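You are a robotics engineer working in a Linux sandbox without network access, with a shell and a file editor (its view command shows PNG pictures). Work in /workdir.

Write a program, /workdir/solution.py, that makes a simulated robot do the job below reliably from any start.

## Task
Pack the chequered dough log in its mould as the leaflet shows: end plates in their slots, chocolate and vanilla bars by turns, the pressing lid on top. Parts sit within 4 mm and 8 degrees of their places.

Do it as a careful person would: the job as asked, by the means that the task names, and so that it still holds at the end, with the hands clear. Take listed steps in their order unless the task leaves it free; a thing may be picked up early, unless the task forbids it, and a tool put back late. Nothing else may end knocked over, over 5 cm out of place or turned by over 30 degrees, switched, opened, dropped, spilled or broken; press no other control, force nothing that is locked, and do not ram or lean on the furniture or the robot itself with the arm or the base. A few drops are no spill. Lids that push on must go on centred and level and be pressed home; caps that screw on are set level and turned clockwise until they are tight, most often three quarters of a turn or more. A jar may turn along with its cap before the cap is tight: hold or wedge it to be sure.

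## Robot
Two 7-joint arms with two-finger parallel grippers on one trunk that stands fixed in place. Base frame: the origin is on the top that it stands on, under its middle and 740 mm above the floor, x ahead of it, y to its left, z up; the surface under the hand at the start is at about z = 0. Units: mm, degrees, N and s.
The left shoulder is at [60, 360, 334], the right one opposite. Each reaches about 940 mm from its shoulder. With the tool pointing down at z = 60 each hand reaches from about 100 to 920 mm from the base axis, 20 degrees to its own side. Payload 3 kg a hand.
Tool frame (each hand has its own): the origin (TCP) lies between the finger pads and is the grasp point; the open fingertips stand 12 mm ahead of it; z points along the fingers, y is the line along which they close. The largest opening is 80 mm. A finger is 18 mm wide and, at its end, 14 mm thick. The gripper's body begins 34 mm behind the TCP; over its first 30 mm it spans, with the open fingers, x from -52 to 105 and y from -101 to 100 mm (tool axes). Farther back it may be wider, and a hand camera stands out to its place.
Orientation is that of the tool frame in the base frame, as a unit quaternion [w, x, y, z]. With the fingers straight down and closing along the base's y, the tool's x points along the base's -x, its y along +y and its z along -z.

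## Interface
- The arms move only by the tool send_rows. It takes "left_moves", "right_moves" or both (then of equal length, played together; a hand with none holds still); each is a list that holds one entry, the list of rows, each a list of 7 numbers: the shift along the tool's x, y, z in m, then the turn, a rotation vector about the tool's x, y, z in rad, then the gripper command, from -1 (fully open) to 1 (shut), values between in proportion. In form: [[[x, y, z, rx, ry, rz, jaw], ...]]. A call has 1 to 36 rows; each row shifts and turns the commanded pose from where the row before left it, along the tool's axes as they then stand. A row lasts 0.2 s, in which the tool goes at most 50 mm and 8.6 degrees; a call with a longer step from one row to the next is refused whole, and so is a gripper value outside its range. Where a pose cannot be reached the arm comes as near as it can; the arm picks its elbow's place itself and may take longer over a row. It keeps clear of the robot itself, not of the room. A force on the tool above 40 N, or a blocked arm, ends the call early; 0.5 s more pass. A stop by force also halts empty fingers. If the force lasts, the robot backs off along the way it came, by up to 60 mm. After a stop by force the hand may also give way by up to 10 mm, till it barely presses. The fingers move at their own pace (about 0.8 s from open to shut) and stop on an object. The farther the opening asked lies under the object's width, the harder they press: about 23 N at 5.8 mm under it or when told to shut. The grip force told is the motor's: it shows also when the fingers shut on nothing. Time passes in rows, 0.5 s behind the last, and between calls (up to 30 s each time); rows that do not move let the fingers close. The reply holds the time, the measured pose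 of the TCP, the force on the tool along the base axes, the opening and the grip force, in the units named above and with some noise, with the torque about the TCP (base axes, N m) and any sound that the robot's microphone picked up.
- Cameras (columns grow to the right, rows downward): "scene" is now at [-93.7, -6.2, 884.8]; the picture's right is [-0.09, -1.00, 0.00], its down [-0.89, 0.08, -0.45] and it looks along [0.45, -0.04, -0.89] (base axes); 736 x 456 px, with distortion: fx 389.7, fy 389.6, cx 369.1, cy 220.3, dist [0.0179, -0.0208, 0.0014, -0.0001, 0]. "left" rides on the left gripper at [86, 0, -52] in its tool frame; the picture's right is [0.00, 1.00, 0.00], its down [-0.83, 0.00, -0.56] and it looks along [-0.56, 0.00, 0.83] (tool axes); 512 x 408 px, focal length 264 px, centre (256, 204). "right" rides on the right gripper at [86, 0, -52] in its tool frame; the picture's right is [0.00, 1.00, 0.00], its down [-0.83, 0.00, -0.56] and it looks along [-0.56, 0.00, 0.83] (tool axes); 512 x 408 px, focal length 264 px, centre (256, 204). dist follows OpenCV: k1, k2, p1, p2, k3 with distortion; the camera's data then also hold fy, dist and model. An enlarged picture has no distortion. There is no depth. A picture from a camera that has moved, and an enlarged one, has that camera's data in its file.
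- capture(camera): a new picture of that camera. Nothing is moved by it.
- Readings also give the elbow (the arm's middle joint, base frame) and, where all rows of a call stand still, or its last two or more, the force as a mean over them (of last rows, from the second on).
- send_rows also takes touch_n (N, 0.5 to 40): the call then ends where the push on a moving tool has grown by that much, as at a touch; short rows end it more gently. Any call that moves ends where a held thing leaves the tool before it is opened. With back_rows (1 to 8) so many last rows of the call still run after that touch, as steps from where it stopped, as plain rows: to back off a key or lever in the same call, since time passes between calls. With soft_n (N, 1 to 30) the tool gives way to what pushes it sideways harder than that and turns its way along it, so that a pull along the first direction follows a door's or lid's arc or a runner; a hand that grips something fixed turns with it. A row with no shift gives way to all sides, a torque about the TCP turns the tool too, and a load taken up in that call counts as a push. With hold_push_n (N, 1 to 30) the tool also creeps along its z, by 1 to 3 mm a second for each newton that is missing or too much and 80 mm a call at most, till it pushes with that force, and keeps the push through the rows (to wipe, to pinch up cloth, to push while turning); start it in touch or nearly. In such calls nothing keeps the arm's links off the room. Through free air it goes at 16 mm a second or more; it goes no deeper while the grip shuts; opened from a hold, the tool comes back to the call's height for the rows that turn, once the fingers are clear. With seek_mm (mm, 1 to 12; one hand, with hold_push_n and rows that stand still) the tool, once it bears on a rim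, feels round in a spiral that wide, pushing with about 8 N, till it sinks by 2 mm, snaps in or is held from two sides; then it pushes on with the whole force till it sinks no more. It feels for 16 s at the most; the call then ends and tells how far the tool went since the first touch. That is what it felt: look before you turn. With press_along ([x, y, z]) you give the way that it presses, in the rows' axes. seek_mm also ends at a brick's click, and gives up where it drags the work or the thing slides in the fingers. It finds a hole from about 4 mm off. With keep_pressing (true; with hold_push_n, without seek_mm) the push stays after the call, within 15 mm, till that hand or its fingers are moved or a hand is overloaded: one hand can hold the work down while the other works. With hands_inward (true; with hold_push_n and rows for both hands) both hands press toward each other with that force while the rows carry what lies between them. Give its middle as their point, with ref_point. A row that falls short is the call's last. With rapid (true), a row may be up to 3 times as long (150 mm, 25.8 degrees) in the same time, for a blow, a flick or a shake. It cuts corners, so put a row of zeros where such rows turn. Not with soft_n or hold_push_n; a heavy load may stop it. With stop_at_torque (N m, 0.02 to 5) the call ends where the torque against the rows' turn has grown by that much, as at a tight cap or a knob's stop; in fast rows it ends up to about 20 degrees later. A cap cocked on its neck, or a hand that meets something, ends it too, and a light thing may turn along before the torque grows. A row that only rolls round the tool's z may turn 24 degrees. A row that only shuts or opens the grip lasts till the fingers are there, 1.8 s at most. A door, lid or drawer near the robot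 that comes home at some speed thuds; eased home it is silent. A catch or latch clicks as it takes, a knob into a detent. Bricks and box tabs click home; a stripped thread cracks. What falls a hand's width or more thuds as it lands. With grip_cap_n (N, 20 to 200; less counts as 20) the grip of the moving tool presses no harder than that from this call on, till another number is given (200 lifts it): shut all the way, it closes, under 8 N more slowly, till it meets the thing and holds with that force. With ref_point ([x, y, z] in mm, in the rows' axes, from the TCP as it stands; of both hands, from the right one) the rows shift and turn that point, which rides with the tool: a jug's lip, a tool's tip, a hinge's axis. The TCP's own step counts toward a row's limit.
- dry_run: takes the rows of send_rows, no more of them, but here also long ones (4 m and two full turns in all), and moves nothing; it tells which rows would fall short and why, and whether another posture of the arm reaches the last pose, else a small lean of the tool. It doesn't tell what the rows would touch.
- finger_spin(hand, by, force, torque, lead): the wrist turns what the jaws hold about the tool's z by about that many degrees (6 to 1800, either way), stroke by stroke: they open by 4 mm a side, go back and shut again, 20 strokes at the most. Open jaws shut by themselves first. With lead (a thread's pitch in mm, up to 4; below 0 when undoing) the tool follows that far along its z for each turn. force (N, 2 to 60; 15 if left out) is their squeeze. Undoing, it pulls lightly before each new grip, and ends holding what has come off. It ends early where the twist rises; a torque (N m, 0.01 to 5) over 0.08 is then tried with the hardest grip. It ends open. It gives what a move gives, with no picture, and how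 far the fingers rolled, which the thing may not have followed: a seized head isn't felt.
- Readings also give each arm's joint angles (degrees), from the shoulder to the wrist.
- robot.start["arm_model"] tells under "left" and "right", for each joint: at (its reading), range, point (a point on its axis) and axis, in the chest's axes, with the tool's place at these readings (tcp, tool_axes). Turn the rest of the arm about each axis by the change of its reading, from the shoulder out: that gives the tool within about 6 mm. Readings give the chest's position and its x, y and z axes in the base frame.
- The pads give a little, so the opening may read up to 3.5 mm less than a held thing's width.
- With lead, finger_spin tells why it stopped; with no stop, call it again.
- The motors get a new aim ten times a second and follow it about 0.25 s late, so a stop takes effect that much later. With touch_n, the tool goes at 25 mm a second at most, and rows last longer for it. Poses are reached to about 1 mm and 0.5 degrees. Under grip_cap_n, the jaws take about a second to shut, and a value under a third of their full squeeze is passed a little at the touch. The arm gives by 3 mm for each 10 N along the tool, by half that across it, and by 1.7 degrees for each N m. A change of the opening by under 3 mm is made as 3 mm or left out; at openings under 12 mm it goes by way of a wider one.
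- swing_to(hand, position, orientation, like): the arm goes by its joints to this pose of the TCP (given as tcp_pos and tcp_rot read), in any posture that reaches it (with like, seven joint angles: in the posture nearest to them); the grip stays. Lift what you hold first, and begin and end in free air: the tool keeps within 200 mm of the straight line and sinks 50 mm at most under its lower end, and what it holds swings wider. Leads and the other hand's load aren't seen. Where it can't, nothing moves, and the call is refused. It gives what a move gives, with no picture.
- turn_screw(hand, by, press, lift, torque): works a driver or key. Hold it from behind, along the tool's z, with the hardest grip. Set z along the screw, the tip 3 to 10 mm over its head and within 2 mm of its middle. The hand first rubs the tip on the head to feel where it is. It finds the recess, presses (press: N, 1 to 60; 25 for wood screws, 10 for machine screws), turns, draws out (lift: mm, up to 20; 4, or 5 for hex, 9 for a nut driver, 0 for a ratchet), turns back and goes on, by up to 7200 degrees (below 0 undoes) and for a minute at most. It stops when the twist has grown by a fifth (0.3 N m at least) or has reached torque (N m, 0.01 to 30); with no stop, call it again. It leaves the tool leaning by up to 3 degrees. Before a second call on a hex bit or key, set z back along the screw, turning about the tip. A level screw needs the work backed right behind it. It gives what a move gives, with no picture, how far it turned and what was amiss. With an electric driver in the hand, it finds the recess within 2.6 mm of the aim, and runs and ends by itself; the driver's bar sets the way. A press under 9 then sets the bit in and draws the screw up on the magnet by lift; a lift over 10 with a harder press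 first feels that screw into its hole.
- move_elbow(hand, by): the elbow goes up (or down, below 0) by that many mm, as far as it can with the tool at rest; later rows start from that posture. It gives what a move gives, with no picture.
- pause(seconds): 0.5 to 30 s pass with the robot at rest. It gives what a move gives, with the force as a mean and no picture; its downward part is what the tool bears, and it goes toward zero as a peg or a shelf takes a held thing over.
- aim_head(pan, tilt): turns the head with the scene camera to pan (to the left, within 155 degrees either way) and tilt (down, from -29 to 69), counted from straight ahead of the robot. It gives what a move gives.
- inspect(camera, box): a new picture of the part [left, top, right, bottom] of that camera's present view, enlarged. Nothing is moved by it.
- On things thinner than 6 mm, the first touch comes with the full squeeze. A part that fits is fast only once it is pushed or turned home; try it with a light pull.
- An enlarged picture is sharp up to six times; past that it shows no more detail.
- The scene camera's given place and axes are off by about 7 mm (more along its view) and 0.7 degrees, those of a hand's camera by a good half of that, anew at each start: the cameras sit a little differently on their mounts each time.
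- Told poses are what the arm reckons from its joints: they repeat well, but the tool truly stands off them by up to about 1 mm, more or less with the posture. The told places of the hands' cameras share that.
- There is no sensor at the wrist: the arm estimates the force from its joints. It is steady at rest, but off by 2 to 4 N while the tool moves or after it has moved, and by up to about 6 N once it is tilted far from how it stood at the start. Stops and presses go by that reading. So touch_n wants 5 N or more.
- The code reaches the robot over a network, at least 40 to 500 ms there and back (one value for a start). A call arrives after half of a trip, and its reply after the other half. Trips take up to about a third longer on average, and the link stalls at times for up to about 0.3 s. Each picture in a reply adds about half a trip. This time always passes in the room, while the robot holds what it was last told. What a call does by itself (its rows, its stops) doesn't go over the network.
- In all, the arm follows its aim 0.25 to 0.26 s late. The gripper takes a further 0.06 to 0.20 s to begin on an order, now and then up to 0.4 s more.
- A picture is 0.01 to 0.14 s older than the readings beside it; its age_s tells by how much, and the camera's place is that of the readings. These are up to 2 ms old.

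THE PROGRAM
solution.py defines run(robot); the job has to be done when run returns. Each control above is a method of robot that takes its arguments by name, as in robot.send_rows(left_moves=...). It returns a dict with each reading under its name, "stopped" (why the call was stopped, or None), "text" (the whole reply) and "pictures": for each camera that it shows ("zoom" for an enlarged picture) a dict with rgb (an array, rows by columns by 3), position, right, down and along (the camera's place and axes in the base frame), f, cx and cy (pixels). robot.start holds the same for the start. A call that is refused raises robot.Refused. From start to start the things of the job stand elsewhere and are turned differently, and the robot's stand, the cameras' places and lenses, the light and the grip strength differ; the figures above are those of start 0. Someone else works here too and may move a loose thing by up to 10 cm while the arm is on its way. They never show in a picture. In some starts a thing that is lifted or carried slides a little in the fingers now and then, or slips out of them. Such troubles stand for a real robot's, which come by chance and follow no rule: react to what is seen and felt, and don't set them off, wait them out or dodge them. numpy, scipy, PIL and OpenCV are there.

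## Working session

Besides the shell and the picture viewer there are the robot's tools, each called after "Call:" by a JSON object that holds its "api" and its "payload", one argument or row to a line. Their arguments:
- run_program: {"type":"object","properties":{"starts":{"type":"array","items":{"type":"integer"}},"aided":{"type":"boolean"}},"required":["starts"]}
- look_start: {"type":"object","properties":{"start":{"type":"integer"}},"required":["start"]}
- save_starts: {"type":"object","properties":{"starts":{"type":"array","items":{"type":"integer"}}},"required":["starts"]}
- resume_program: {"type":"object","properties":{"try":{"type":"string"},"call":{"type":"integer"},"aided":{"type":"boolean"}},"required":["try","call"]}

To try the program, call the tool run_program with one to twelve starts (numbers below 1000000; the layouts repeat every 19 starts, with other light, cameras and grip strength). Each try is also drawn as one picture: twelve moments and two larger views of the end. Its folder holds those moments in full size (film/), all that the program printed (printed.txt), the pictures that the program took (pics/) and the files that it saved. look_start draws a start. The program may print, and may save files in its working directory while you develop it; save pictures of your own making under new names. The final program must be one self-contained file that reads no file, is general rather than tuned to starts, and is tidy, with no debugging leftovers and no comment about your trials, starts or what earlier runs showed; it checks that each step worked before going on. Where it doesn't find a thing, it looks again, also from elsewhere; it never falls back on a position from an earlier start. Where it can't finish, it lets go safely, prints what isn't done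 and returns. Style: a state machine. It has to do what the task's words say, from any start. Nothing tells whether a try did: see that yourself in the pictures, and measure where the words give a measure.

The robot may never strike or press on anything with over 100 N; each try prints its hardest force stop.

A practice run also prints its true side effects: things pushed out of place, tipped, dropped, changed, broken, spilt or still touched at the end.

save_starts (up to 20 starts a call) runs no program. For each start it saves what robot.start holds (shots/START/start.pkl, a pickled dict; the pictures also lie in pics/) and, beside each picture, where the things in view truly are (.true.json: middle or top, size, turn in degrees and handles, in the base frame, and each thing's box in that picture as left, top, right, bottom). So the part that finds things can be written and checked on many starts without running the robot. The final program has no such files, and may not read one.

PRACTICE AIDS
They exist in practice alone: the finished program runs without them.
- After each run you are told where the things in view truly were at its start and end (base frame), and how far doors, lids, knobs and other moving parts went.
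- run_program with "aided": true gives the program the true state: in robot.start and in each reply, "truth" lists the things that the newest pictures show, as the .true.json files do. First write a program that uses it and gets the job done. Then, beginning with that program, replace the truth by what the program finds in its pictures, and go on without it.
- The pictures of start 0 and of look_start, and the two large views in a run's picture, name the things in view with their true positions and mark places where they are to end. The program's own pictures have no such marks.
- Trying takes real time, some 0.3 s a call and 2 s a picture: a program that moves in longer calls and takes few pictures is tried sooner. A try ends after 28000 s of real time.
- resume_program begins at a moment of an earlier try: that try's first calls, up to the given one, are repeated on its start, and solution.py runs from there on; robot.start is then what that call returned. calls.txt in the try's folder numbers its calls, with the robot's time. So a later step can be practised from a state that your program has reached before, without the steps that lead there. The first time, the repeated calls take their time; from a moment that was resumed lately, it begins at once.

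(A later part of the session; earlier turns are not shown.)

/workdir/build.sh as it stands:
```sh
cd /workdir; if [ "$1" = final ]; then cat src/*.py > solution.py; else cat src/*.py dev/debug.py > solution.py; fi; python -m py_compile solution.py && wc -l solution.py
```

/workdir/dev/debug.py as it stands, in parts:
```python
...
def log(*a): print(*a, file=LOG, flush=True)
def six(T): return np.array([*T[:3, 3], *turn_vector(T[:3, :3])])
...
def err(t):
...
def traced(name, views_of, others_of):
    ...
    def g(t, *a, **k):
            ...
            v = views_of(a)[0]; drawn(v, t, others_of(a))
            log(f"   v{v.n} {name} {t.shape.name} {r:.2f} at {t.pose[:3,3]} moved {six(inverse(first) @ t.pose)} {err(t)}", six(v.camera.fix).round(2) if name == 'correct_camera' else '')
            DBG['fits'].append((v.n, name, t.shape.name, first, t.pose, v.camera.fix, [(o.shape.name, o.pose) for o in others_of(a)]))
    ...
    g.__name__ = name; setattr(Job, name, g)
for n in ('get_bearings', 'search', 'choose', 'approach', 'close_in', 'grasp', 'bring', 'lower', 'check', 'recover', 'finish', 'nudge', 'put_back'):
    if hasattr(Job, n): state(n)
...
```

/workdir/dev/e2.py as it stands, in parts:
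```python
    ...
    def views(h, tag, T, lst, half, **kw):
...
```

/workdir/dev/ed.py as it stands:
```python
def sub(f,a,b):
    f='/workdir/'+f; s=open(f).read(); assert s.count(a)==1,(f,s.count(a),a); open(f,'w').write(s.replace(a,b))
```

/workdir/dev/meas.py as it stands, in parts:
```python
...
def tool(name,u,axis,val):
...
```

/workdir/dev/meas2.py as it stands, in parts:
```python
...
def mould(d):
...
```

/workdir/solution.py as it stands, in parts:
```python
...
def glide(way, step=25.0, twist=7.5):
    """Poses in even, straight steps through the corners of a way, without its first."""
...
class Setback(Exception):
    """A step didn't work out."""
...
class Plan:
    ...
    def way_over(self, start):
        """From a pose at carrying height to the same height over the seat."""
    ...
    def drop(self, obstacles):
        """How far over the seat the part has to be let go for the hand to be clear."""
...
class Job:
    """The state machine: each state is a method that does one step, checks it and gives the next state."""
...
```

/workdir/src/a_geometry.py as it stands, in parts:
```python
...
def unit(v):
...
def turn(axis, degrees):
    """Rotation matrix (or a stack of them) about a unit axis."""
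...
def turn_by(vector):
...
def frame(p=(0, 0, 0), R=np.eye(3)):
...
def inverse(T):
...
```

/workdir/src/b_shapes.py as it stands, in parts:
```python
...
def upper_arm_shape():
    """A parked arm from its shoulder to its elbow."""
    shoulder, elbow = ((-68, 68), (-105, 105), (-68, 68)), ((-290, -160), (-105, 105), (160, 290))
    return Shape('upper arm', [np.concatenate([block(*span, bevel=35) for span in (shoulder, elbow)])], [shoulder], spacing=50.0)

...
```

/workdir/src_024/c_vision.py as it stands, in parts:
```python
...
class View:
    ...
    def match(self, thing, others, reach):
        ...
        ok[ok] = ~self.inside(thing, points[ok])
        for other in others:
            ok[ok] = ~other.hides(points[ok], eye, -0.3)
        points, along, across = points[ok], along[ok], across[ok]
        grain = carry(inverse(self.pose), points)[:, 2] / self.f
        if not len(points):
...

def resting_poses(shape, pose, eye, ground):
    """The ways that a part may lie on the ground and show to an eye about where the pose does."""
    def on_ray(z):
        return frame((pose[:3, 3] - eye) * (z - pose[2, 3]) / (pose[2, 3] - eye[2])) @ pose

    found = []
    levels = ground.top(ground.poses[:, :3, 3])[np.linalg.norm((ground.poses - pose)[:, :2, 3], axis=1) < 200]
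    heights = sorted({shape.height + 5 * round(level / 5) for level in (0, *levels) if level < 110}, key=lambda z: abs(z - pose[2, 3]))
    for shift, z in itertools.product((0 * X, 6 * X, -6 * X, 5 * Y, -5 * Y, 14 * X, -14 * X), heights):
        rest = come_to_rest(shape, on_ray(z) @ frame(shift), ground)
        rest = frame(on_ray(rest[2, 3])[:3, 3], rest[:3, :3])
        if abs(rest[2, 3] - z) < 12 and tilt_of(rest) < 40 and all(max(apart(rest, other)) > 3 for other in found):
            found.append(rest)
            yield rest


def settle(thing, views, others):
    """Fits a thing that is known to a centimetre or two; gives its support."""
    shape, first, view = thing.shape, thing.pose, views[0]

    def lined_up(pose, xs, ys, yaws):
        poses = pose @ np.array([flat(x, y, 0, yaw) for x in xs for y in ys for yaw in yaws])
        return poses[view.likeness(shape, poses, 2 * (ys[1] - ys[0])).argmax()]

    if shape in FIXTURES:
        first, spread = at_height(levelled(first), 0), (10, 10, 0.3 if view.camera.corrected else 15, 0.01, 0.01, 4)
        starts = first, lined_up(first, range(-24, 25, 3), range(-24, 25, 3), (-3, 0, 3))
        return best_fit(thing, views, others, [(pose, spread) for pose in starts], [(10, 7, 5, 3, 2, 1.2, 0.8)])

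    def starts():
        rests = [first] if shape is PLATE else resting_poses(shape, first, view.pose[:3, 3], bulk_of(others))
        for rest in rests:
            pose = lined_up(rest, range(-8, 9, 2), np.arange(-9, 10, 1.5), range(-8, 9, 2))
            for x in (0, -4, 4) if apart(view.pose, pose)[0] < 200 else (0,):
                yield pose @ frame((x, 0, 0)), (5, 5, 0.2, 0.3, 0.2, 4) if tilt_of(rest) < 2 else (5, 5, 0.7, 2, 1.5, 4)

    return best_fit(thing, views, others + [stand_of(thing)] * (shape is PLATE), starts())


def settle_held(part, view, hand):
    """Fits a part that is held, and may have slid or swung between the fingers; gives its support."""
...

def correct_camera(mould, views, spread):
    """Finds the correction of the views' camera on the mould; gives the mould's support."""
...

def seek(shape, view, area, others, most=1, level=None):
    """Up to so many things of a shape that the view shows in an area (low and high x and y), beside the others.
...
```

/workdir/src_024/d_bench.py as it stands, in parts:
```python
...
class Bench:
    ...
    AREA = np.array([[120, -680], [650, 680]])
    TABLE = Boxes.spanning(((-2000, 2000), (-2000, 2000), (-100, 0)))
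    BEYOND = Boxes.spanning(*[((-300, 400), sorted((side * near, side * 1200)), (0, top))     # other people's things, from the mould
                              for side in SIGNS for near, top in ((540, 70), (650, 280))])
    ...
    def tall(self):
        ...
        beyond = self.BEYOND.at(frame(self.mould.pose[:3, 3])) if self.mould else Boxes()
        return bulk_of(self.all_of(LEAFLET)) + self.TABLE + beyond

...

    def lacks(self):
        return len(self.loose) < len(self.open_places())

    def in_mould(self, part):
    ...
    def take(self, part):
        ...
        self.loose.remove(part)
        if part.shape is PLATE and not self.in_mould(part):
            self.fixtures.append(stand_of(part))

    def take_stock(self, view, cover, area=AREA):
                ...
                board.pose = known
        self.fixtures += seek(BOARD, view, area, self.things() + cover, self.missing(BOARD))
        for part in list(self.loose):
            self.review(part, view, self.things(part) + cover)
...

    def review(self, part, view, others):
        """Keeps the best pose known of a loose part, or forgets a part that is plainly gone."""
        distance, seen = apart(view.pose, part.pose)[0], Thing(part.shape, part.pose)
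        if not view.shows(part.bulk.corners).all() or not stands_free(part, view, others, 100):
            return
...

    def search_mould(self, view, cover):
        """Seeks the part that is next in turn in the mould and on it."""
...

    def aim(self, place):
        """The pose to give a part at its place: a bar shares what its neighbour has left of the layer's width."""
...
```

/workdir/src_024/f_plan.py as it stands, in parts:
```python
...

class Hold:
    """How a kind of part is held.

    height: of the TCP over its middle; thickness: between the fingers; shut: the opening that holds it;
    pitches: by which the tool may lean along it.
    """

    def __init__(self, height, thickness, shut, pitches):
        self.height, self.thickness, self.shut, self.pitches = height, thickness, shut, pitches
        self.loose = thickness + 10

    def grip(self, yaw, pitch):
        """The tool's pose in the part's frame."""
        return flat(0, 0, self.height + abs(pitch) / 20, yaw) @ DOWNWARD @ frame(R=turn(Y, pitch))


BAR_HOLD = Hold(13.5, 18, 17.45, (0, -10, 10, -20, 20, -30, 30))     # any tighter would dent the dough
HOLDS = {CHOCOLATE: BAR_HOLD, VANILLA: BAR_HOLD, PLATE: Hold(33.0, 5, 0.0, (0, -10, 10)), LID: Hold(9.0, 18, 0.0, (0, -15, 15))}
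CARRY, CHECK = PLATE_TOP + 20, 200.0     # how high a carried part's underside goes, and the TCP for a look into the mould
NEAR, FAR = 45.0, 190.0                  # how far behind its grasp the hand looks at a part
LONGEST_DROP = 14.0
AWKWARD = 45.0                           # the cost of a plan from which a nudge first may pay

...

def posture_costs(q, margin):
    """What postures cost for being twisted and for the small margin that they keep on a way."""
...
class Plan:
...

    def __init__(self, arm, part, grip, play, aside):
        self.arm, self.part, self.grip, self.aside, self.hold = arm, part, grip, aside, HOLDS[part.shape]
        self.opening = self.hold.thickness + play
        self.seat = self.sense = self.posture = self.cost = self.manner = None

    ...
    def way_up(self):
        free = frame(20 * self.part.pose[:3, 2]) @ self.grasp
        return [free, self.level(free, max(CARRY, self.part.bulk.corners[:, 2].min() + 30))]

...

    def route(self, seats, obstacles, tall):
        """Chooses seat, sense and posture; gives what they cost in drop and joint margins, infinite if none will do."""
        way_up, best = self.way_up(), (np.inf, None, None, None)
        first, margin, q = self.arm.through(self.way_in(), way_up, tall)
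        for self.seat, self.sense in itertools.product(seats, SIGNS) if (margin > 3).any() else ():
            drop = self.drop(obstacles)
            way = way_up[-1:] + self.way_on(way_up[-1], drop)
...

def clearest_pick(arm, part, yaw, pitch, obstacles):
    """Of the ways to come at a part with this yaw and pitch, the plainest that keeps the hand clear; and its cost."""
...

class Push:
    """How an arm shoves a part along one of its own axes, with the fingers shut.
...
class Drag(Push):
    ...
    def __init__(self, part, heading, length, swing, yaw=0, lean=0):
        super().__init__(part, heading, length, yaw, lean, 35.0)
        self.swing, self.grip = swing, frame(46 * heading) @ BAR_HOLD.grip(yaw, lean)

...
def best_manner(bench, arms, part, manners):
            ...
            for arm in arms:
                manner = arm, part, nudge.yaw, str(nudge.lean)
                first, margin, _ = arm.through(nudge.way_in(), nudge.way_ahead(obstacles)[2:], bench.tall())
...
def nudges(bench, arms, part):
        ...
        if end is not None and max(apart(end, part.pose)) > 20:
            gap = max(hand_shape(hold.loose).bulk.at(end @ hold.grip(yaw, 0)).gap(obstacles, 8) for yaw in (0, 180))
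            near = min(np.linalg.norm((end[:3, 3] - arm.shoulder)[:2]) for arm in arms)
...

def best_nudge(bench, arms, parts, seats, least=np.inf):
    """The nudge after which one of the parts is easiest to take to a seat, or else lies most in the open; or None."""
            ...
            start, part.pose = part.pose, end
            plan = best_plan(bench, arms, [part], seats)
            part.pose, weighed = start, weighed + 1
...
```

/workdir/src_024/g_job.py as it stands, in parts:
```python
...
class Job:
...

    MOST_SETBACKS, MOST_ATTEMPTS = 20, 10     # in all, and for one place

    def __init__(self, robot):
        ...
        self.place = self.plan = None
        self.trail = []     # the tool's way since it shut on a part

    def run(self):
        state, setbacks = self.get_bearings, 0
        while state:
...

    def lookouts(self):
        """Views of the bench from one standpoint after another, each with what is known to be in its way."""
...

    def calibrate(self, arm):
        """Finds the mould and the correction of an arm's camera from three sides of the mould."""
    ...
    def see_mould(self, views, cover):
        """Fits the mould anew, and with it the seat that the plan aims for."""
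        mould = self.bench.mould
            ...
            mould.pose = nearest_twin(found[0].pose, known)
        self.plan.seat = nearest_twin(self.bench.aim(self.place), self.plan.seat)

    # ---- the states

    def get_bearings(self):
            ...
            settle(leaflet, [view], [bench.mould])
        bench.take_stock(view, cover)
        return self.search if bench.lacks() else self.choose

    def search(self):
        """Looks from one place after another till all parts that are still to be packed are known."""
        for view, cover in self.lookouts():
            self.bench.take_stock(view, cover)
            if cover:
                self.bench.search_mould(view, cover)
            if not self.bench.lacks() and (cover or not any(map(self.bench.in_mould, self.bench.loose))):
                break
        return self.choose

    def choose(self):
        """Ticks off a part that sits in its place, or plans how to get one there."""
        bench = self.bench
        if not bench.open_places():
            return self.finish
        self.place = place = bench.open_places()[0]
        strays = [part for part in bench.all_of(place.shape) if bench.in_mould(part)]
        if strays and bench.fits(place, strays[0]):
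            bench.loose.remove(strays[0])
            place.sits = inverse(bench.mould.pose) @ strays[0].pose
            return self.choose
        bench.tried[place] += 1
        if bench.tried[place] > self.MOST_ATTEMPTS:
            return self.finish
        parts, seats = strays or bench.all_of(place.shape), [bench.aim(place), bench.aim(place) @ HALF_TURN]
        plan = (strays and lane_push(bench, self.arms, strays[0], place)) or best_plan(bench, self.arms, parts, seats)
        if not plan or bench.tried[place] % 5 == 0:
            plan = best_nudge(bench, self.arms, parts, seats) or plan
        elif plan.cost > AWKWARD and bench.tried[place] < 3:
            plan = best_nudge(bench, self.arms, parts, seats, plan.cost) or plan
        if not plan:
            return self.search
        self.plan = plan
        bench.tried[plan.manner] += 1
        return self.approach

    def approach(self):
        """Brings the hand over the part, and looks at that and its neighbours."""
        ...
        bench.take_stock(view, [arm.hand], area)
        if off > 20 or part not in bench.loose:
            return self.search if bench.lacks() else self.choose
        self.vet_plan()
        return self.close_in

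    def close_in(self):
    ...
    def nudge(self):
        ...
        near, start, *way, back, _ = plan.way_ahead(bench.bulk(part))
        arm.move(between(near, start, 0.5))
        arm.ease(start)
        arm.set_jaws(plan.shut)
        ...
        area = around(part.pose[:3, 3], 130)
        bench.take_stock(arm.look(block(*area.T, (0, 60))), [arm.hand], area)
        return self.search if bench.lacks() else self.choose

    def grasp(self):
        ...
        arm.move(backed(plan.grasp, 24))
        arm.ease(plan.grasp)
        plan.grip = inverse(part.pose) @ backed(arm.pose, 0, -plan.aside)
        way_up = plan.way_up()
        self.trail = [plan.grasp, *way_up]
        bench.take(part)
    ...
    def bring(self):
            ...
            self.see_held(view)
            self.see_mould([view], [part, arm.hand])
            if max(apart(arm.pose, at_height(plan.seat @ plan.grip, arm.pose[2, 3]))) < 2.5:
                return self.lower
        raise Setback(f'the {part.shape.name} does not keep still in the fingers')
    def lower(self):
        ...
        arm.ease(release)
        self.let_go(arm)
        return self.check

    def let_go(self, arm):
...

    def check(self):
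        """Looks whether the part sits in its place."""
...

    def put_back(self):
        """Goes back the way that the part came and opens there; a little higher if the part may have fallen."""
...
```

View /workdir/dev/a.png

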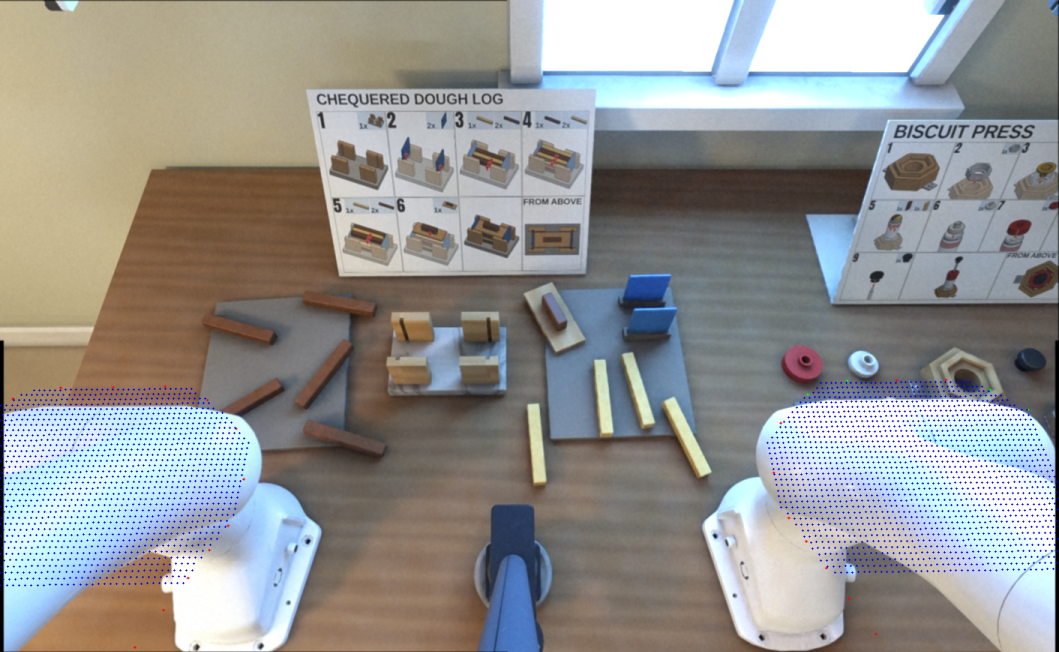

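```bash
cd /workdir; python - <<'E'
exec(open('dev/ed.py').read())
sub('src/b_shapes.py','''((-68, 68), (-105, 105), (-68, 68)), ((-290, -160), (-105, 105), (160, 290))''','''((-60, 60), (-120, 120), (-60, 60)), ((-290, -160), (-120, 120), (160, 290))''')
f='src/c_vision.py'
sub(f,'''        for other in others:
            ok[ok] = ~other.hides(points[ok], eye, -0.3)
''','''        for other in others:
            behind = 30.0 * (other.shape is thing.shape)     # against its own kind, an edge does not show
            ok[ok] = ~other.hides(points[ok] + behind * unit(points[ok] - eye), eye, behind / 20 - 0.3)
''')
s=open(f).read()
a=s.index('def resting_poses'); b=s.index('def correct_camera')
s=s[:a]+'''def resting_poses(shape, pose, eye, ground):
    """The ways that a part may lie on the ground and show to an eye about where the pose does."""
    def on_ray(z):
        return frame((pose[:3, 3] - eye) * (z - pose[2, 3]) / (pose[2, 3] - eye[2])) @ pose

    def rests():
        levels = ground.top(ground.poses[:, :3, 3])[np.linalg.norm((ground.poses - pose)[:, :2, 3], axis=1) < 200]
        heights = sorted({shape.height + 5 * round(level / 5) for level in (0, *levels) if level < 110}, key=lambda z: abs(z - pose[2, 3]))
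        for shift, z in itertools.product((0 * X, 6 * X, -6 * X, 5 * Y, -5 * Y, 14 * X, -14 * X), heights):
            rest = come_to_rest(shape, on_ray(z) @ frame(shift), ground)
            if abs(rest[2, 3] - z) < 12 and tilt_of(rest) < 40:
                yield frame(on_ray(rest[2, 3])[:3, 3], rest[:3, :3])
        if np.linalg.norm(pose[:3, 3] - eye) < 350:     # from near, the size tells the height even if the ground is misjudged
            yield from (levelled(on_ray(shape.height + level)) for level in (0, BOARD_TOP))

    found = []
    for rest in rests():
        if all(max(apart(rest, other)) > 3 for other in found):
            found.append(rest)
            yield rest


def tumbled_poses(shape, pose, view, ground):
    """Poses in any attitude that show to a view about as the given one does, each slid along the sight till it lands."""
    sight, chance = unit(pose[:3, 3] - view.pose[:3, 3]), np.random.default_rng(0)
    mirrored = frame(pose[:3, 3], turn(sight, 180.0) @ pose[:3, :3] @ turn(Y, 180.0))
    for best in (pose, mirrored):
        for margin in (8, 6, 4, 3, 2):
            offsets = chance.normal(size=(1200, 6)) * margin * (0.6, 0.6, 0.6, 1.3, 1.3, 1.3)
            poses = best @ np.array([frame(p, R) for p, R in zip(offsets[:, :3], turn_by(offsets[:, 3:]))])
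            mean = offsets[np.argsort(view.likeness(shape, poses, margin))[-8:]].mean(0)
            best = best @ frame(mean[:3], turn_by(mean[3:]))
        yield landed(shape, nearest_twin(best, pose), sight, ground)


def landed(shape, pose, direction, ground):
    """The pose at which a part touches the ground, when it comes along a direction to about where it is."""
    pose = frame(-25 * direction) @ pose
    for _ in range(12):
        pose = frame(direction * shape.bulk.at(pose).gap(ground + TABLE, 12)) @ pose
    return pose


FREE = 3, 3, 3, 4, 4, 4     # the spread of a pose about which nothing is taken for granted


def settle(thing, views, others):
    """Fits a thing that is known to a centimetre or two; gives its support."""
    shape, first, view, ground = thing.shape, thing.pose, views[0], bulk_of(others)

    def lined_up(pose, xs, ys, yaws):
        poses = pose @ np.array([flat(x, y, 0, yaw) for x in xs for y in ys for yaw in yaws])
        return poses[view.likeness(shape, poses, 2 * (ys[1] - ys[0])).argmax()]

    def fixture_starts():
        level, spread = at_height(levelled(first), 0), (10, 10, 0.3 if view.camera.corrected else 15, 0.01, 0.01, 4)
        return (level, spread), (lined_up(level, range(-24, 25, 3), range(-24, 25, 3), (-3, 0, 3)), spread)

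    def resting_starts():
        for rest in [first] if shape is PLATE else resting_poses(shape, first, view.pose[:3, 3], ground):
            pose = lined_up(rest, range(-8, 9, 2), np.arange(-9, 10, 1.5), range(-8, 9, 2))
            for x in (0, -4, 4) if apart(view.pose, pose)[0] < 200 else (0,):
                yield pose @ frame((x, 0, 0)), (5, 5, 0.2, 0.3, 0.2, 4) if tilt_of(rest) < 2 else (5, 5, 0.7, 2, 1.5, 4)

    def tumbled_starts():
        for pose in itertools.chain([first], tumbled_poses(shape, first, view, ground)):
            thing.pose = pose
            fit(thing, views, others, FREE)
            yield landed(shape, thing.pose, unit(thing.pose[:3, 3] - view.pose[:3, 3]), ground), np.divide(FREE, 2)

    if shape in FIXTURES:
        return best_fit(thing, views, others, fixture_starts(), [(10, 7, 5, 3, 2, 1.2, 0.8)])
    return best_fit(thing, views, others + stands_of(thing), tumbled_starts() if thing.tumbled else resting_starts())


def settle_held(part, view, hand):
    """Fits a part that is held, and may have slid or swung between the fingers; gives its support."""
    held, grip, corners = Thing(SQUEEZED.get(part.shape, part.shape), part.pose), inverse(part.pose) @ hand.pose, part.shape.bulk.corners
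    by_edges = abs(grip[0, 1]) > 0.7
    spread = (0.5, 2, 2, 3, 0.7, 0.7) if by_edges else (3, 0.5, 1, 0.7, 1.5, 0.7)

    def starts():
        yield part.pose, spread
        pivot = flat(*grip[:3, 3].clip(corners.min(0), corners.max(0)), 90 * by_edges)
        poses = part.pose @ pivot @ np.array([frame(R=turn(Y, pitch)) @ frame((x, 0, z)) for pitch in range(-60, 61, 3)
                                              for x in range(-30, 31, 2) for z in range(-20, 5, 2)]) @ inverse(pivot)
        yield poses[view.likeness(held.shape, poses, 2).argmax()], spread

    share = best_fit(held, [view], [hand], starts())
    part.pose = held.pose
    return share


'''+s[b:]
a=s.index('def seek(')
s=s[:a]+'''def spots_in(area, step, level, others):
    """Points all over an area (low and high x and y), at a level or else on the table and the boards."""
    spots = np.array([(x, y, 0) for x in np.arange(*area[:, 0], step) for y in np.arange(*area[:, 1], step)], float).reshape(-1, 3)
    spots[:, 2] = level or bulk_of([other for other in others if other.shape is BOARD]).top(spots + 5 * Z)
    return spots


def placed(rotations, positions):
    """The poses of a stack of rotations at each stack of positions."""
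    poses = np.tile([frame(R=R) for R in rotations], (len(positions), 1, 1, 1))
    poses[..., :3, 3] = positions
    return poses.reshape(-1, 4, 4)


def seek(shape, view, area, others, most=1, level=None):
    """Up to so many things of a shape that the view shows in an area beside the others, standing or lying as they should."""
    step, yaws = {MOULD: (10, range(0, 180, 10)), LEAFLET: (14, range(-120, -59, 4)), BOARD: (12, range(55, 126, 5)),
                  PLATE: (10, range(0, 180, 12)), LID: (9, range(0, 180, 10))}.get(shape, (7, range(0, 180, 8)))
    spots = spots_in(area, step, level, []) if shape in FIXTURES else spots_in(area, step, level, others) + shape.height * Z
    return sift(shape, view, placed(turn(Z, np.array(yaws)), spots[view.shows(spots), None]), step, others, most)


def seek_tumbled(shape, view, area, others, level=None):
    """A part that has fallen and lies anyhow, if the view shows one where its colour is strongest."""
    eye, spots = view.pose[:3, 3], spots_in(area, 9, level, others) + 20 * Z
    spots = spots[view.shows(spots)]
    for other in others:
        spots = spots if other.shape is MOULD else spots[~other.hides(spots, eye, 4.0)]
    at = view.pixels(carry(inverse(view.pose), spots))[0].astype(int)
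    spots = spots[np.argsort(np.log(view.rgb[at[:, 1], at[:, 0]]) @ shape.tint)[-120:]]
    attitudes = Rotation.random(6000, random_state=0).as_matrix()
    attitudes = attitudes[(attitudes[:, 1, 0] > 0) & (attitudes[:, 2, 2] > (shape is not PLATE) * np.abs(attitudes[:, 2, 1]))]
    rises, rays = np.abs(attitudes[:, 2]) @ shape.bulk.halves[0] - 20, (spots - eye) / (spots - eye)[:, 2:]
    return sift(shape, view, placed(attitudes, spots[:, None] + rays[:, None] * rises[:, None]), 9, others, 1, tumbled=True)


def sift(shape, view, poses, step, others, most, tumbled=False):
    """Up to so many things that the view bears out, from among many poses a step apart."""
    if most < 1 or not len(poses):
        return []
    scores, sure, likely = view.likeness(shape, poses, 0.7 * step), [], {}
    poses, scores = poses[scores > 0.4], scores[scores > 0.4]
    for _ in range(most + (3 if tumbled else 14)):
        if len(sure) == most or not len(poses):
            break
        thing = Thing(shape, poses[scores.argmax()], tumbled)
        far = thing.bulk.distance(poses[:, :3, 3]) > step
        poses, scores = poses[far], scores[far]
        known = others + sure + list(likely)
        belief = sighting(thing, view, known) if stands_free(thing, view, known, 12 + 10 * tumbled) else 0
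        if belief > 0.25:
            sure.append(thing)
        elif belief > 0:
            likely[thing] = belief
    return (sure + sorted(likely, key=likely.get, reverse=True))[:most]


def stands_free(thing, view, others, play):
    """Whether a thing would be in plain view, and not inside another."""
    shown, whole = (len(view.match(thing, cover, 1.0)[0]) for cover in (others, []))
    return shown > 0.5 * whole and thing.bulk.gap(bulk_of(others)) > -play


def sighting(thing, view, others):
    """Fits a thing to a view, and tells by how much its edges and its colour show better than they have to."""
    share = settle(thing, [view], others)
    colour = view.likeness(thing.shape, thing.pose[None], 4)[0]
    least, both = (0.35, 0.85) if thing.shape is BOARD else (0.4, 1.1) if thing.shape in FIXTURES else (0.5, 1.35)
    return share + colour - both if min(share, colour) > least and stands_free(thing, view, others, 4 + 20 * (thing.shape in FIXTURES)) else -1
'''
open(f,'w').write(s)

# ---- bench
f='src/d_bench.py'
sub(f,'''    TABLE = Boxes.spanning(((-2000, 2000), (-2000, 2000), (-100, 0)))
''','')
sub(f,'''self.all_of(LEAFLET)) + self.TABLE + beyond''','''self.all_of(LEAFLET)) + TABLE + beyond''')
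sub(f,'''    def lacks(self):
        return len(self.loose) < len(self.open_places())
''','''    def shortfall(self):
        return len(self.open_places()) - len(self.loose)
''')
sub(f,'''        if part.shape is PLATE and not self.in_mould(part):
            self.fixtures.append(stand_of(part))
''','''        self.fixtures += [] if self.in_mould(part) else stands_of(part)
''')
sub(f,'''        self.fixtures += seek(BOARD, view, area, self.things() + cover, self.missing(BOARD))
''','''        self.fixtures += seek(BOARD, view, around(self.mould.pose[:3, 3], (120, 400)), self.things() + cover, self.missing(BOARD))
''')
sub(f,'''    def review(self, part, view, others):
        """Keeps the best pose known of a loose part, or forgets a part that is plainly gone."""
        distance, seen = apart(view.pose, part.pose)[0], Thing(part.shape, part.pose)
''','''    def seek_fallen(self, view, cover):
        """Seeks the missing plates and bars in a view, however they lie."""
        for shape in (PLATE, VANILLA, CHOCOLATE):
            if self.missing(shape) > 0:
                self.loose += seek_tumbled(shape, view, self.AREA, self.things() + cover)

    def review(self, part, view, others):
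        """Keeps the best pose known of a loose part, or forgets a part that is plainly gone."""
        distance, seen = apart(view.pose, part.pose)[0], Thing(part.shape, part.pose, part.tumbled)
''')
s=open(f).read()
a=s.index('    def search_mould'); b=s.index('    def aim(')
s=s[:a]+'''    def review_mould(self, views):
        """Finds the part that is next in turn, if it sits in its place or lies elsewhere in the mould or on it."""
        place, area = self.open_places()[0], around(self.mould.pose[:3, 3], 100)
        self.loose = [part for part in self.loose if not self.in_mould(part)]
        best, others = Thing(place.shape, self.aim(place)), self.things()
        share = best_fit(best, views, others, [(best.pose @ frame((x, 0, 0)), (2, 2, 0.5, 0.5, 0.5, 2)) for x in (0, -3, 3)])

        def strays():
            for view, level in itertools.product(views, FLOOR + BAR_SIDE * np.arange(5)):
                if place.shape is not PLATE:
                    yield from seek(place.shape, view, area, others, 1, level)
                if place.shape is not LID:
                    yield from seek_tumbled(place.shape, view, area, others, level)

        for stray in strays() if share < 0.75 else ():
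            again = best_fit(stray, views, others, [(stray.pose, FREE)])
            if again > share + 0.1:
                best, share = stray, again
            if share > 0.75:
                break
        self.loose += [best] * int(share > SURE)

'''+s[b:]
open(f,'w').write(s)
E
grep -n "HALF_TURN\|stand_of\|lacks\|search_mould\|HOLDS\|\.hold\b" src/*.py | cut -c1-170
```

```text
src/f_plan.py:22:HOLDS = {CHOCOLATE: BAR_HOLD, VANILLA: BAR_HOLD, PLATE: Hold(33.0, 5, 0.0, (0, -10, 10)), LID: Hold(9.0, 18, 0.0, (0, -15, 15))}
src/f_plan.py:51:        self.arm, self.part, self.grip, self.aside, self.hold = arm, part, grip, aside, HOLDS[part.shape]
src/f_plan.py:52:        self.opening = self.hold.thickness + play
src/f_plan.py:62:        return hand_shape(self.hold.thickness).bulk + self.part.shape.bulk.at(inverse(self.grip))
src/f_plan.py:90:        hand = (hand_shape(self.hold.thickness).bulk + hand_shape(self.hold.loose).bulk).at(self.seat @ self.grip)
src/f_plan.py:127:            plan = Plan(arm, part, HOLDS[part.shape].grip(yaw, pitch), play, aside)
src/f_plan.py:136:    options = [(arm, part, yaw, pitch) for arm in arms for part in parts for yaw in (0, 180) for pitch in HOLDS[part.shape].pitches]
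src/f_plan.py:263:    obstacles, hold = bench.bulk(part), HOLDS[part.shape]
src/g_job.py:55:                self.stand(arm, overlook(self.bench.mould.pose, self.bench.mould.pose @ HALF_TURN))
src/g_job.py:124:        return self.search if bench.lacks() else self.choose
src/g_job.py:131:                self.bench.search_mould(view, cover)
src/g_job.py:132:            if not self.bench.lacks() and (cover or not any(map(self.bench.in_mould, self.bench.loose))):
src/g_job.py:150:        parts, seats = strays or bench.all_of(place.shape), [bench.aim(place), bench.aim(place) @ HALF_TURN]
src/g_job.py:174:            return self.search if bench.lacks() else self.choose
src/g_job.py:212:        return self.search if bench.lacks() else self.choose
src/g_job.py:224:        arm.set_jaws(plan.hold.shut)
src/g_job.py:263:        arm.set_jaws(self.plan.hold.loose)
src/g_job.py:282:            bench.search_mould(views[0], [])
src/g_job.py:283:        return self.search if bench.lacks() else self.choose
src/g_job.py:294:        return self.search if self.bench.lacks() else self.choose
```

```bash
cd /workdir; python - <<'E'
exec(open('dev/ed.py').read())
f='src/f_plan.py'
s=open(f).read()
a=s.index('class Hold:'); b=s.index('CARRY, CHECK =')
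s=s[:a]+'''class Hold:
    """A way to hold a kind of part.

    height: of the TCP over its middle; thickness: between the fingers; shut: the opening that holds it;
    pitches: by which the tool may lean; offset: of the TCP toward the lean; by_edges: whether the fingers close along its width.
    """

    def __init__(self, height, thickness, shut, pitches, offset=0.0, by_edges=False):
        self.height, self.thickness, self.shut, self.pitches = height, thickness, shut, pitches
        self.offset, self.by_edges, self.loose = offset, by_edges, thickness + 10

    def grip(self, twin, pitch):
        """The tool's pose in the part's frame."""
        upright = TWINS[twin] @ flat(0, 0, self.height + abs(pitch) / 20, 90 * self.by_edges) @ DOWNWARD
        return upright @ frame((-np.sign(pitch) * self.offset, 0, 0), turn(Y, pitch))


BAR_HOLD = Hold(13.5, 18, 17.45, (0, -10, 10, -20, 20, -30, 30))     # any tighter would dent the dough
STEEP = -30, 30, -45, 45, -60, 60                                    # for a plate that has fallen on its side or its face
HOLDS = {CHOCOLATE: [BAR_HOLD], VANILLA: [BAR_HOLD], LID: [Hold(9, 18, 0, (0, -15, 15))],
         PLATE: [Hold(33, 5, 0, (0, -10, 10)), Hold(31, 5, 0, STEEP, 18), Hold(33, 65, 0, STEEP, 15, by_edges=True)]}
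'''+s[b:]
open(f,'w').write(s)
sub(f,'''def posture_costs(q, margin):''','''def points_down(tool):
    return tool[2, 2] < -0.3


def posture_costs(q, margin):''')
sub(f,'''    def __init__(self, arm, part, grip, play, aside):
        self.arm, self.part, self.grip, self.aside, self.hold = arm, part, grip, aside, HOLDS[part.shape]
        self.opening = self.hold.thickness + play
''','''    def __init__(self, arm, part, hold, grip, play, aside):
        self.arm, self.part, self.hold, self.grip, self.aside = arm, part, hold, grip, aside
        self.opening = hold.thickness + play
''')
sub(f,'''        free = frame(20 * self.part.pose[:3, 2]) @ self.grasp
''','''        free = raised(self.grasp, 20)
''')
sub(f,'''        first, margin, q = self.arm.through(self.way_in(), way_up, tall)
''','''        first, margin, q = self.arm.through(self.way_in(), way_up, tall)
        seats = [twin for twin in seat @ TWINS if points_down(twin @ self.grip)]
''')
sub(f,'''    def route(self, seats, obstacles, tall):
        """Chooses seat, sense and posture;''','''    def route(self, seat, obstacles, tall):
        """Chooses the seat's twin, sense and posture;''')
s=open(f).read()
a=s.index('def clearest_pick'); b=s.index('class Push:')
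s=s[:a]+'''def clearest_pick(arm, part, hold, grip, obstacles):
    """Of the ways to come at a part for this grip, the plainest that keeps the hand clear; and its cost."""
    best = np.inf, None
    for play, aside, toll in (10, 0, 0), (5, 0, 6), (14, -4, 8), (14, 4, 8):
        if toll < best[0]:
            plan = Plan(arm, part, hold, grip, play, aside)
            gap = plan.pick_gap(obstacles)
            if gap > 1.5:
                best = min(best, (toll + 3 * (8 - gap), plan), key=lambda option: option[0])
    return best


def manner_of(part, *details):
    """A name for a way of getting at a part where it lies, to count how often that was tried."""
    return *np.round(part.pose[:2, 3] / 40), *details


def best_plan(bench, arms, parts, seat):
    """The cheapest plan that takes one of the parts to a seat, or None; what was tried before costs more."""
    def options():
        for arm, part, twin in itertools.product(arms, parts, range(len(TWINS))):
            stretch = abs(np.linalg.norm((part.pose[:3, 3] - arm.shoulder)[:2]) - 430)
            for hold in HOLDS[part.shape]:
                for pitch in hold.pitches:
                    grip, manner = hold.grip(twin, pitch), manner_of(part, arm, hold, twin, pitch)
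                    if points_down(part.pose @ grip):
                        lean = max(abs(pitch), tilt_of(part.pose @ grip) - 20)
                        yield lean / 2 + stretch / 40 + 15 * bench.tried[manner], manner, arm, part, hold, grip

    best, least = None, np.inf
    for toll, manner, arm, part, hold, grip in sorted(options(), key=lambda option: option[0]):
        if toll + 12 > least:
            break
        obstacles = bench.bulk(part)
        cost, plan = clearest_pick(arm, part, hold, grip, obstacles)
        if toll + cost + 12 < least:
            plan.cost = toll + cost + plan.route(seat, obstacles, bench.tall())
            if plan.cost < least:
                best, least, plan.manner = plan, plan.cost, manner
    return best


'''+s[b:]
open(f,'w').write(s)
sub(f,'''BAR_HOLD.grip(yaw, lean)''','''BAR_HOLD.grip(yaw // 180, lean)''')
sub(f,'''manner = arm, part, nudge.yaw, str(nudge.lean)''','''manner = manner_of(part, arm, nudge.yaw, str(nudge.lean))''')
sub(f,'''    obstacles, hold = bench.bulk(part), HOLDS[part.shape]
''','''    obstacles, hold = bench.bulk(part), HOLDS[part.shape][0]
''')
sub(f,'''hold.grip(yaw, 0)).gap(obstacles, 8) for yaw in (0, 180))''','''hold.grip(twin, 0)).gap(obstacles, 8) for twin in (0, 1))''')
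sub(f,'''def best_nudge(bench, arms, parts, seats, least=np.inf):''','''def best_nudge(bench, arms, parts, seat, least=np.inf):''')
sub(f,'''best_plan(bench, arms, [part], seats)''','''best_plan(bench, arms, [part], seat)''')

f='src/g_job.py'
sub(f,'''MOST_SETBACKS, MOST_ATTEMPTS = 20, 10 ''','''MOST_SETBACKS, MOST_ATTEMPTS = 30, 16 ''')
sub(f,'''        self.trail = []     # the tool's way since it shut on a part
''','''        self.trail = []        # the tool's way since it shut on a part
        self.doubt = False     # whether something may have changed in the mould
        self.unfound = 0       # how many parts a whole search has failed to find
''')
s=open(f).read()
a=s.index('    def lookouts(self):'); b=s.index('    def calibrate(')
s=s[:a]+'''    def hand_view(self, arm, x, y, yaw, height, reach):
        """A view from a hand that is swung over a point, as far as a reach around; with what is in its way."""
        self.stand(arm, flat(x, y, height, yaw) @ DOWNWARD)
        return arm.look(block(*around((x, y), reach).T, (0, 60)), tiles=1 + (reach > 200)), [arm.hand]

    def lookouts(self):
        """Views of the bench from one standpoint after another, each with what is known to be in its way."""
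        yield self.scene_view(), [Thing(UPPER_ARM, frame(arm.shoulder)) for arm in self.arms]
        for (x, y, yaw), arm in itertools.product(((360, 200, 90), (400, 380, -90), (380, 100, 0)), self.arms):
            side = np.sign(arm.shoulder[1])
            with contextlib.suppress(Setback):
                yield self.hand_view(arm, x, side * y, side * yaw, 330, 400)

    def look_closer(self, part):
        """Takes stock around a part from near, with whichever hand can get over it."""
        x, y = part.pose[:2, 3]
        for arm, yaw in itertools.product(sorted(self.arms, key=lambda arm: -y * arm.shoulder[1]), (90, -90, 0)):
            with contextlib.suppress(Setback):
                return self.bench.take_stock(*self.hand_view(arm, x, y, yaw, CHECK, 100), around((x, y), 100))

'''+s[b:]
a=s.index('        bench.take_stock(view, cover)\n        return self.search if bench.lacks()'); b=s.index('    def approach(')
s=s[:a]+'''        bench.take_stock(view, cover)
        return self.search if bench.missing(BOARD) else self.choose

    def search(self):
        """Looks from one place after another till the boards and all parts that are still to be packed are known."""
        bench = self.bench
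        for view, cover in self.lookouts():
            bench.take_stock(view, cover)
            bench.seek_fallen(view, cover)
            for part in [part for part in bench.loose if part.tumbled and part.seen_from > 350]:
                self.look_closer(part)
            if not bench.shortfall() and not bench.missing(BOARD):
                break
        self.unfound = bench.shortfall()
        self.doubt = self.unfound > 0 and self.plan is not None
        return self.choose

    def choose(self):
        """Ticks off a part that sits in its place, or plans how to get one there."""
        bench = self.bench
        if not bench.open_places():
            return self.finish
        self.place = place = bench.open_places()[0]
        self.unfound = min(self.unfound, bench.shortfall())
        if self.doubt or bench.shortfall() > self.unfound:
            return self.revisit if self.doubt else self.search
        strays = [part for part in bench.all_of(place.shape) if bench.in_mould(part)]
        if strays and bench.fits(place, strays[0]):
            bench.loose.remove(strays[0])
            place.sits = inverse(bench.mould.pose) @ strays[0].pose
            return self.choose
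        bench.tried[place] += 1
        if bench.tried[place] > self.MOST_ATTEMPTS:
            return self.finish
        parts, seat = strays or bench.all_of(place.shape), bench.aim(place)
        plan = (strays and lane_push(bench, self.arms, strays[0], place)) or best_plan(bench, self.arms, parts, seat)
        if not plan or bench.tried[place] % 5 == 0:
            plan = best_nudge(bench, self.arms, parts, seat) or plan
        elif plan.cost > AWKWARD:
            plan = best_nudge(bench, self.arms, parts, seat, plan.cost) or plan
        if not plan:
            for part in parts:
                self.look_closer(part)
            return self.search
        self.plan = plan
        bench.tried[plan.manner] += 1
        return self.approach

'''+s[b:]
a=s.index('    def check(self):'); b=s.index('    def put_back(')
s=s[:a]+'''    def revisit(self):
        """Brings a hand over the mould for another look into it."""
        mould = self.bench.mould.pose
        self.stand(self.plan.arm, *[overlook(mould @ frame((0, aside, 0)), mould @ TWINS[1]) for aside in (0, 60, -60)])
        return self.check

    def check(self):
        """Looks into the mould from two sides, for the part that is in turn."""
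        bench, arm = self.bench, self.plan.arm
        lane, views = self.place.pose[1, 3], []
        for aside in (lane, 60 if lane < 1 else -60):
            arm.try_move(overlook(bench.mould.pose @ frame((0, aside, 0)), arm.commanded))
            views.append(arm.look(bench.mould.bulk.corners))
        self.see_mould(views, [Thing(self.place.shape, bench.aim(self.place))])
        bench.review_mould(views)
        self.doubt = False
        return self.choose

    def recover(self):
        """Puts back what is still held, and gets the hand clear for a new look."""
        if self.plan:
            arm = self.plan.arm
            self.doubt |= np.linalg.norm((arm.pose - self.bench.mould.pose)[:2, 3]) < 130 and bool(self.trail)
            arm.try_move(backed(arm.pose, 25), at_height(backed(arm.pose, 25), max(arm.pose[2, 3] + 25, CHECK)), step=12)
        if self.trail:
            self.put_back()
        return self.choose if all(arm.camera.corrected for arm in self.arms) else self.get_bearings

'''+s[b:]
open(f,'w').write(s)
sub(f,'''        """Fits the mould anew, and with it the seat that the plan aims for."""''','''        """Fits the mould anew."""''')
sub(f,'''        self.plan.seat = nearest_twin(self.bench.aim(self.place), self.plan.seat)

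    # ----''','''
    # ----''')
sub(f,'''            self.see_mould([view], [part, arm.hand])
''','''            self.see_mould([view], [part, arm.hand])
            plan.seat = nearest_twin(self.bench.aim(self.place), plan.seat)
''')
sub(f,'''        if off > 20 or part not in bench.loose:
            return self.search if bench.lacks() else self.choose
        self.vet_plan()
        return self.close_in
''','''        self.doubt = bench.in_mould(part) and (isinstance(plan, Push) or part not in bench.loose)
        if off > 20 or part not in bench.loose:
            return self.choose
        self.vet_plan()
        return self.close_in if plan.opening else self.nudge
''')
sub(f,'''        arm.move(between(near, start, 0.5))
''','''        arm.move(near, between(near, start, 0.5))
''')
sub(f,'''        bench.take_stock(arm.look(block(*area.T, (0, 60))), [arm.hand], area)
        return self.search if bench.lacks() else self.choose
''','''        bench.take_stock(arm.look(block(*area.T, (0, 60))), [arm.hand], area)
        return self.choose
''')
sub(f,'''        arm.ease(plan.grasp)
''','''        arm.ease(plan.grasp)
        if plan.hold.by_edges:     # a plate that lies flat is caught only by fingertips that go right down beside it
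            arm.try_move(raised(plan.grasp, -5), step=1, touch_n=5)
''')
sub(f,'''        arm.set_jaws(self.plan.hold.loose)
        self.trail = []
''','''        arm.set_jaws(self.plan.hold.loose)
        self.trail = []
''')
sub(f,'''        self.let_go(arm)
        return self.check
''','''        self.doubt = True
        self.let_go(arm)
        return self.check
''')
sub('dev/debug.py',"'put_back')","'put_back', 'revisit')")
E
cat dev/p2.py; sh build.sh
```

```text
exec(open('/workdir/dev/common.py').read())
np.set_printoptions(precision=0)
class Rb: start=pickle.load(open('shots/0/start.pkl','rb'))
arms=[Arm(Rb,h) for h in('right','left')]
def bench_of(i):
    TT=layout(i); b=Bench(); b.mould=[t for t in TT if t.shape is MOULD][0]; b.fixtures=[t for t in TT if t.shape in (LEAFLET,BOARD)]; b.loose=[t for t in TT if t.shape in HOLDS]
    for t in b.loose:
        if 1<t.tilt<45:
            t.pose=min((frame(-d)@come_to_rest(t.shape,frame(d)@t.pose,bulk_of(b.fixtures)) for d in np.array([(x,y,0) for x in range(-4,5,2) for y in range(-4,5,2)],float)),key=lambda p:abs(tilt_of(p)-t.tilt))
    return b
def pack(b,out):
    for pl in b.open_places():
        A=b.aim(pl); S=[A,A@HALF_TURN]
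        for k in range(4):
            p=best_plan(b,arms,b.all_of(pl.shape),S)
            if p and (p.cost<45 or k>1): break
            t0=time.time(); n=best_nudge(b,arms,b.all_of(pl.shape),S,p.cost if p else np.inf)
            if not n: break
            end=slide(n.part,n.track(),b.bulk(n.part),13 if isinstance(n,Drag) else 3)
            out.append(f'{type(n).__name__}({n.part.pose[:2,3]}>{end[:2,3]} {n.arm.name[0]}{n.cost:.0f} s{getattr(n,"swing","")} y{n.yaw} l{n.lean} was {p and round(p.cost)} {time.time()-t0:.0f}s)'); n.part.pose=end
        if p is None:
            out.append('NONE'+str([t.pose[:2,3] for t in b.all_of(pl.shape)])); b.loose.remove(b.all_of(pl.shape)[0])
        else:
            ob=b.bulk(p.part); d=p.drop(ob); g=p.pick_gap(ob)
            out.append(f'{p.arm.name[0]}{p.cost:.0f}'+(f'p{tilt_of(p.grip):.0f}' if tilt_of(p.grip)>1 else '')+(f'd{d:.1f}' if d>9.5 else '')+(f'g{g:.0f}' if g<5 else '')+(f'o{p.opening}' if p.opening!=p.hold.loose else '')); b.take(p.part)
        pl.sits=pl.pose
if __name__=='__main__':
  for i in map(int,sys.argv[1:]):
    b=bench_of(i); out=[]; t0=time.time(); nb=len(b.all_of(BOARD)); pack(b,out)
    print(i,f'b{nb}',round(time.time()-t0),*out,flush=True)
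1790 solution.py
```

```bash
cd /workdir; export OMP_NUM_THREADS=1 OPENBLAS_NUM_THREADS=1; sed -i 's/A=b.aim(pl); S=\[A,A@HALF_TURN\]/S=b.aim(pl)/; s/if p and (p.cost<45 or k>1): break/if p and p.cost<45: break/' dev/p2.py; (python dev/p2.py 0 1 2 3 4 5 6 7 8 9 > /tmp/a.txt 2>&1 &  python dev/p2.py 10 11 12 13 14 15 16 17 18 > /tmp/b.txt 2>&1; wait); cat /tmp/a.txt /tmp/b.txt
```

```text
0 b2 53 r7 r16 l13 l11 r14 Drag([292. -94.]>[ 290. -125.] l2 s30 y0 l0 was 66 16s) l6 r16 Drag([ 271. -226.]>[ 300. -179.] l2 s-55 y180 l0 was None 13s) l11 l21o32 Push([ 259. -312.]>[ 262. -212.] l17 s y90 l[ 0. 12.  0.] was None 15s) l11 r40g2o32 r3
1 b2 6 r3 r12 l4 l14 l11 l12 r13 l16p10d10.0 r11 r28p30d11.5 r28p30d11.0 r3
2 b2 59 r3 r14 l2 l14 r14 l11 Push([270. 112.]>[273.  72.] r10 s y0 l[0. 0. 0.] was None 11s) r9 l17p10d10.0 Push([384. 270.]>[394. 171.] r5 s y-90 l[0. 0. 0.] was None 14s) l3 Drag([ 222. -423.]>[ 252. -415.] r33 s30 y0 l30 was None 26s) l33 r14 r17
3 b2 21 r4 r16 l2 l23 l14 l29p10 r11 r37p20d10.8 l21g5o32 r31p30d11.5 Drag([204. 248.]>[259. 150.] r15 s30 y180 l-20 was None 11s) r9 r8
4 b2 5 r3 r9 l2 l10 l14 l8 r10 l13 r11 l29p20d10.8 r28 r24g4o32
5 b2 4 r2 r7 l6 l12 r12 l8 l18 l13 r11 l15 r16 r13o32
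6 b2 5 r3 r14 l8 l13 l13 l10 r14 l20 r10 r35p30d11.5 r24 r8
7 b2 39 r6 r7 l13 r15 r21 l7 l26 l12 Drag([512. 263.]>[481. 262.] l13 s30 y0 l-30 was None 14s) l2 l13 Drag([267. 396.]>[400. 421.] l31 s-55 y0 l-30 was None 19s) l16 r4
8 b2 5 r4 r19 l2 l14 l6 l11 l15 l37p20d10.8g5 r9 l39p20d10.8 r13 r4
9 b2 7 r11 l10 l13 l8 r15 l28p20 r15 l33g3o23 r21p10 l13 r40p20d10.8 r7
10 b2 23 r3 r8 l9 l12 r13 l10 r16 l16 r13 Drag([243. -96.]>[248. -65.] l2 s-30 y0 l0 was None 8s) l9 Drag([438. 210.]>[460. 232.] l4 s-30 y0 l0 was 47 6s) l6 Push([401. -96.]>[496. -63.] l3 s y90 l[0. 0. 0.] was None 3s) r6
11 b2 22 r4 r19 l1 l12 l10 l10 l13 l38g2o23 r9 l40p30d11.0 Push([224. 264.]>[207. 166.] r15 s y-90 l[-12.  -0.  -0.] was None 17s) r31g3o23 r3
12 b2 58 r3 r16 l13 l15 l7 l19 r11 l35g3o32 r10 Drag([ 224. -420.]>[ 298. -353.] l11 s0 y0 l-30 was None 27s) l15 Push([249. 284.]>[213. 191.] r6 s y-90 l[0. 0. 0.] was None 25s) r24p20d10.8 r2
13 b2 27 r6 r9 l6 l12 l12 l9 r19 Drag([ 301. -101.]>[ 274. -116.] l4 s-30 y0 l-10 was 51 10s) l11 r11 Drag([ 254. -327.]>[ 338. -222.] l5 s55 y180 l10 was 55 11s) l13 r30p30d11.0 r4
14 b2 50 r3 r16 l11 l20 l13 l13 r12 l16 l23g4o32 Drag([ 255. -426.]>[ 308. -412.] r31 s55 y0 l20 was None 24s) l22p10d10.0 Drag([256. 284.]>[333. 238.] r14 s-55 y180 l20 was None 20s) r13 r18p15
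15 b2 58 r9 r16 r10 l14 l27 l13 l39p10d10.0g3o32 l31p30d12.5 Drag([244. 401.]>[301. 319.] r9 s0 y180 l-20 was None 18s) r10 l34p10d10.0g2 Push([191. 244.]>[172. 177.] r16 s y-90 l[-25.  -0.  -0.] was None 27s) r36p20d10.8o32 Push([394. -67.]>[ 411. -103.] l16 s y0 l[ 0. 25.  0.] was None 5s) r3
16 b2 62 r3 r14 l8 l13 r14 l10 r15 l37g2o32 l37p20g2o32 Drag([ 216. -363.]>[ 282. -288.] l9 s0 y180 l-20 was None 38s) l13 Drag([247. 354.]>[337. 287.] r33 s30 y0 l-30 was None 17s) r14 r2
17 b2 6 r3 r9 l4 l10 l8 l7 r16 l17 r27 l15 r34 r2
18 b2 35 r3 r11 l8 l11 l6 l11 l15 l16 r9 r32p30d11.5 Push([205. 240.]>[165. 238.] r30 s y0 l[ -0. -25.  -0.] was None 17s) Drag([165. 238.]>[170. 138.] r9 s0 y180 l-20 was 47 12s) r10 r5
```

```bash
cd /workdir; cat > dev/drop.py <<'E'
# practice harness: lets go of parts on purpose, to practise finding and picking them up again
DROP_SHAPES, STOP_AFTER = (PLATE,), 2
_bring, _choose, HS = Job.bring, Job.choose, {'n': 0, 'rng': None}
def bring(self):
    plan = self.plan; arm = plan.arm
    HS['rng'] = HS['rng'] or np.random.default_rng(int(self.robot.start['pictures']['scene']['rgb'].sum()) % 100000)
    if plan.part.shape in DROP_SHAPES and not plan.part.tumbled and HS['n'] < 2:
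        HS['n'] += 1; u = HS['rng'].random()
        self.trail += plan.way_over(arm.commanded)
        way = glide(self.trail[1:], 12)
        k = int(u * (len(way) - 3))
        if way[k][2, 3] < arm.pose[2, 3] - 5: arm.move(way[k])
        else: arm.move(*way[max(i for i in range(k + 1) if apart(way[i], arm.pose)[0] < 13 or i == 0):k + 1][::2], way[k])
        arm.opening = plan.hold.loose; arm.try_move(way[k + 1], way[k + 2], step=15); arm.set_jaws(0.0)
        log('   HARNESS let go at', arm.pose[:3, 3], f'u={u:.2f}')
        raise Setback('let go on purpose')
    return _bring(self)
def choose(self):
    if len(self.bench.places) - len(self.bench.open_places()) >= STOP_AFTER: return self.finish
    return _choose(self)
Job.bring, Job.choose = bring, choose
E
cat > build.sh <<'E'
cd /workdir; if [ "$1" = final ]; then cat src/*.py > solution.py; elif [ "$1" = drop ]; then cat src/*.py dev/debug.py dev/drop.py > solution.py; else cat src/*.py dev/debug.py > solution.py; fi; python -m py_compile solution.py && wc -l solution.py
E
python - <<'E'
exec(open('dev/ed.py').read())
sub('dev/debug.py','''{err(t)}", six(v''','''{err(t)}", 'TUMBLED' * t.tumbled, six(v''')
E
sh build.sh drop
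```

```text
1811 solution.py
```

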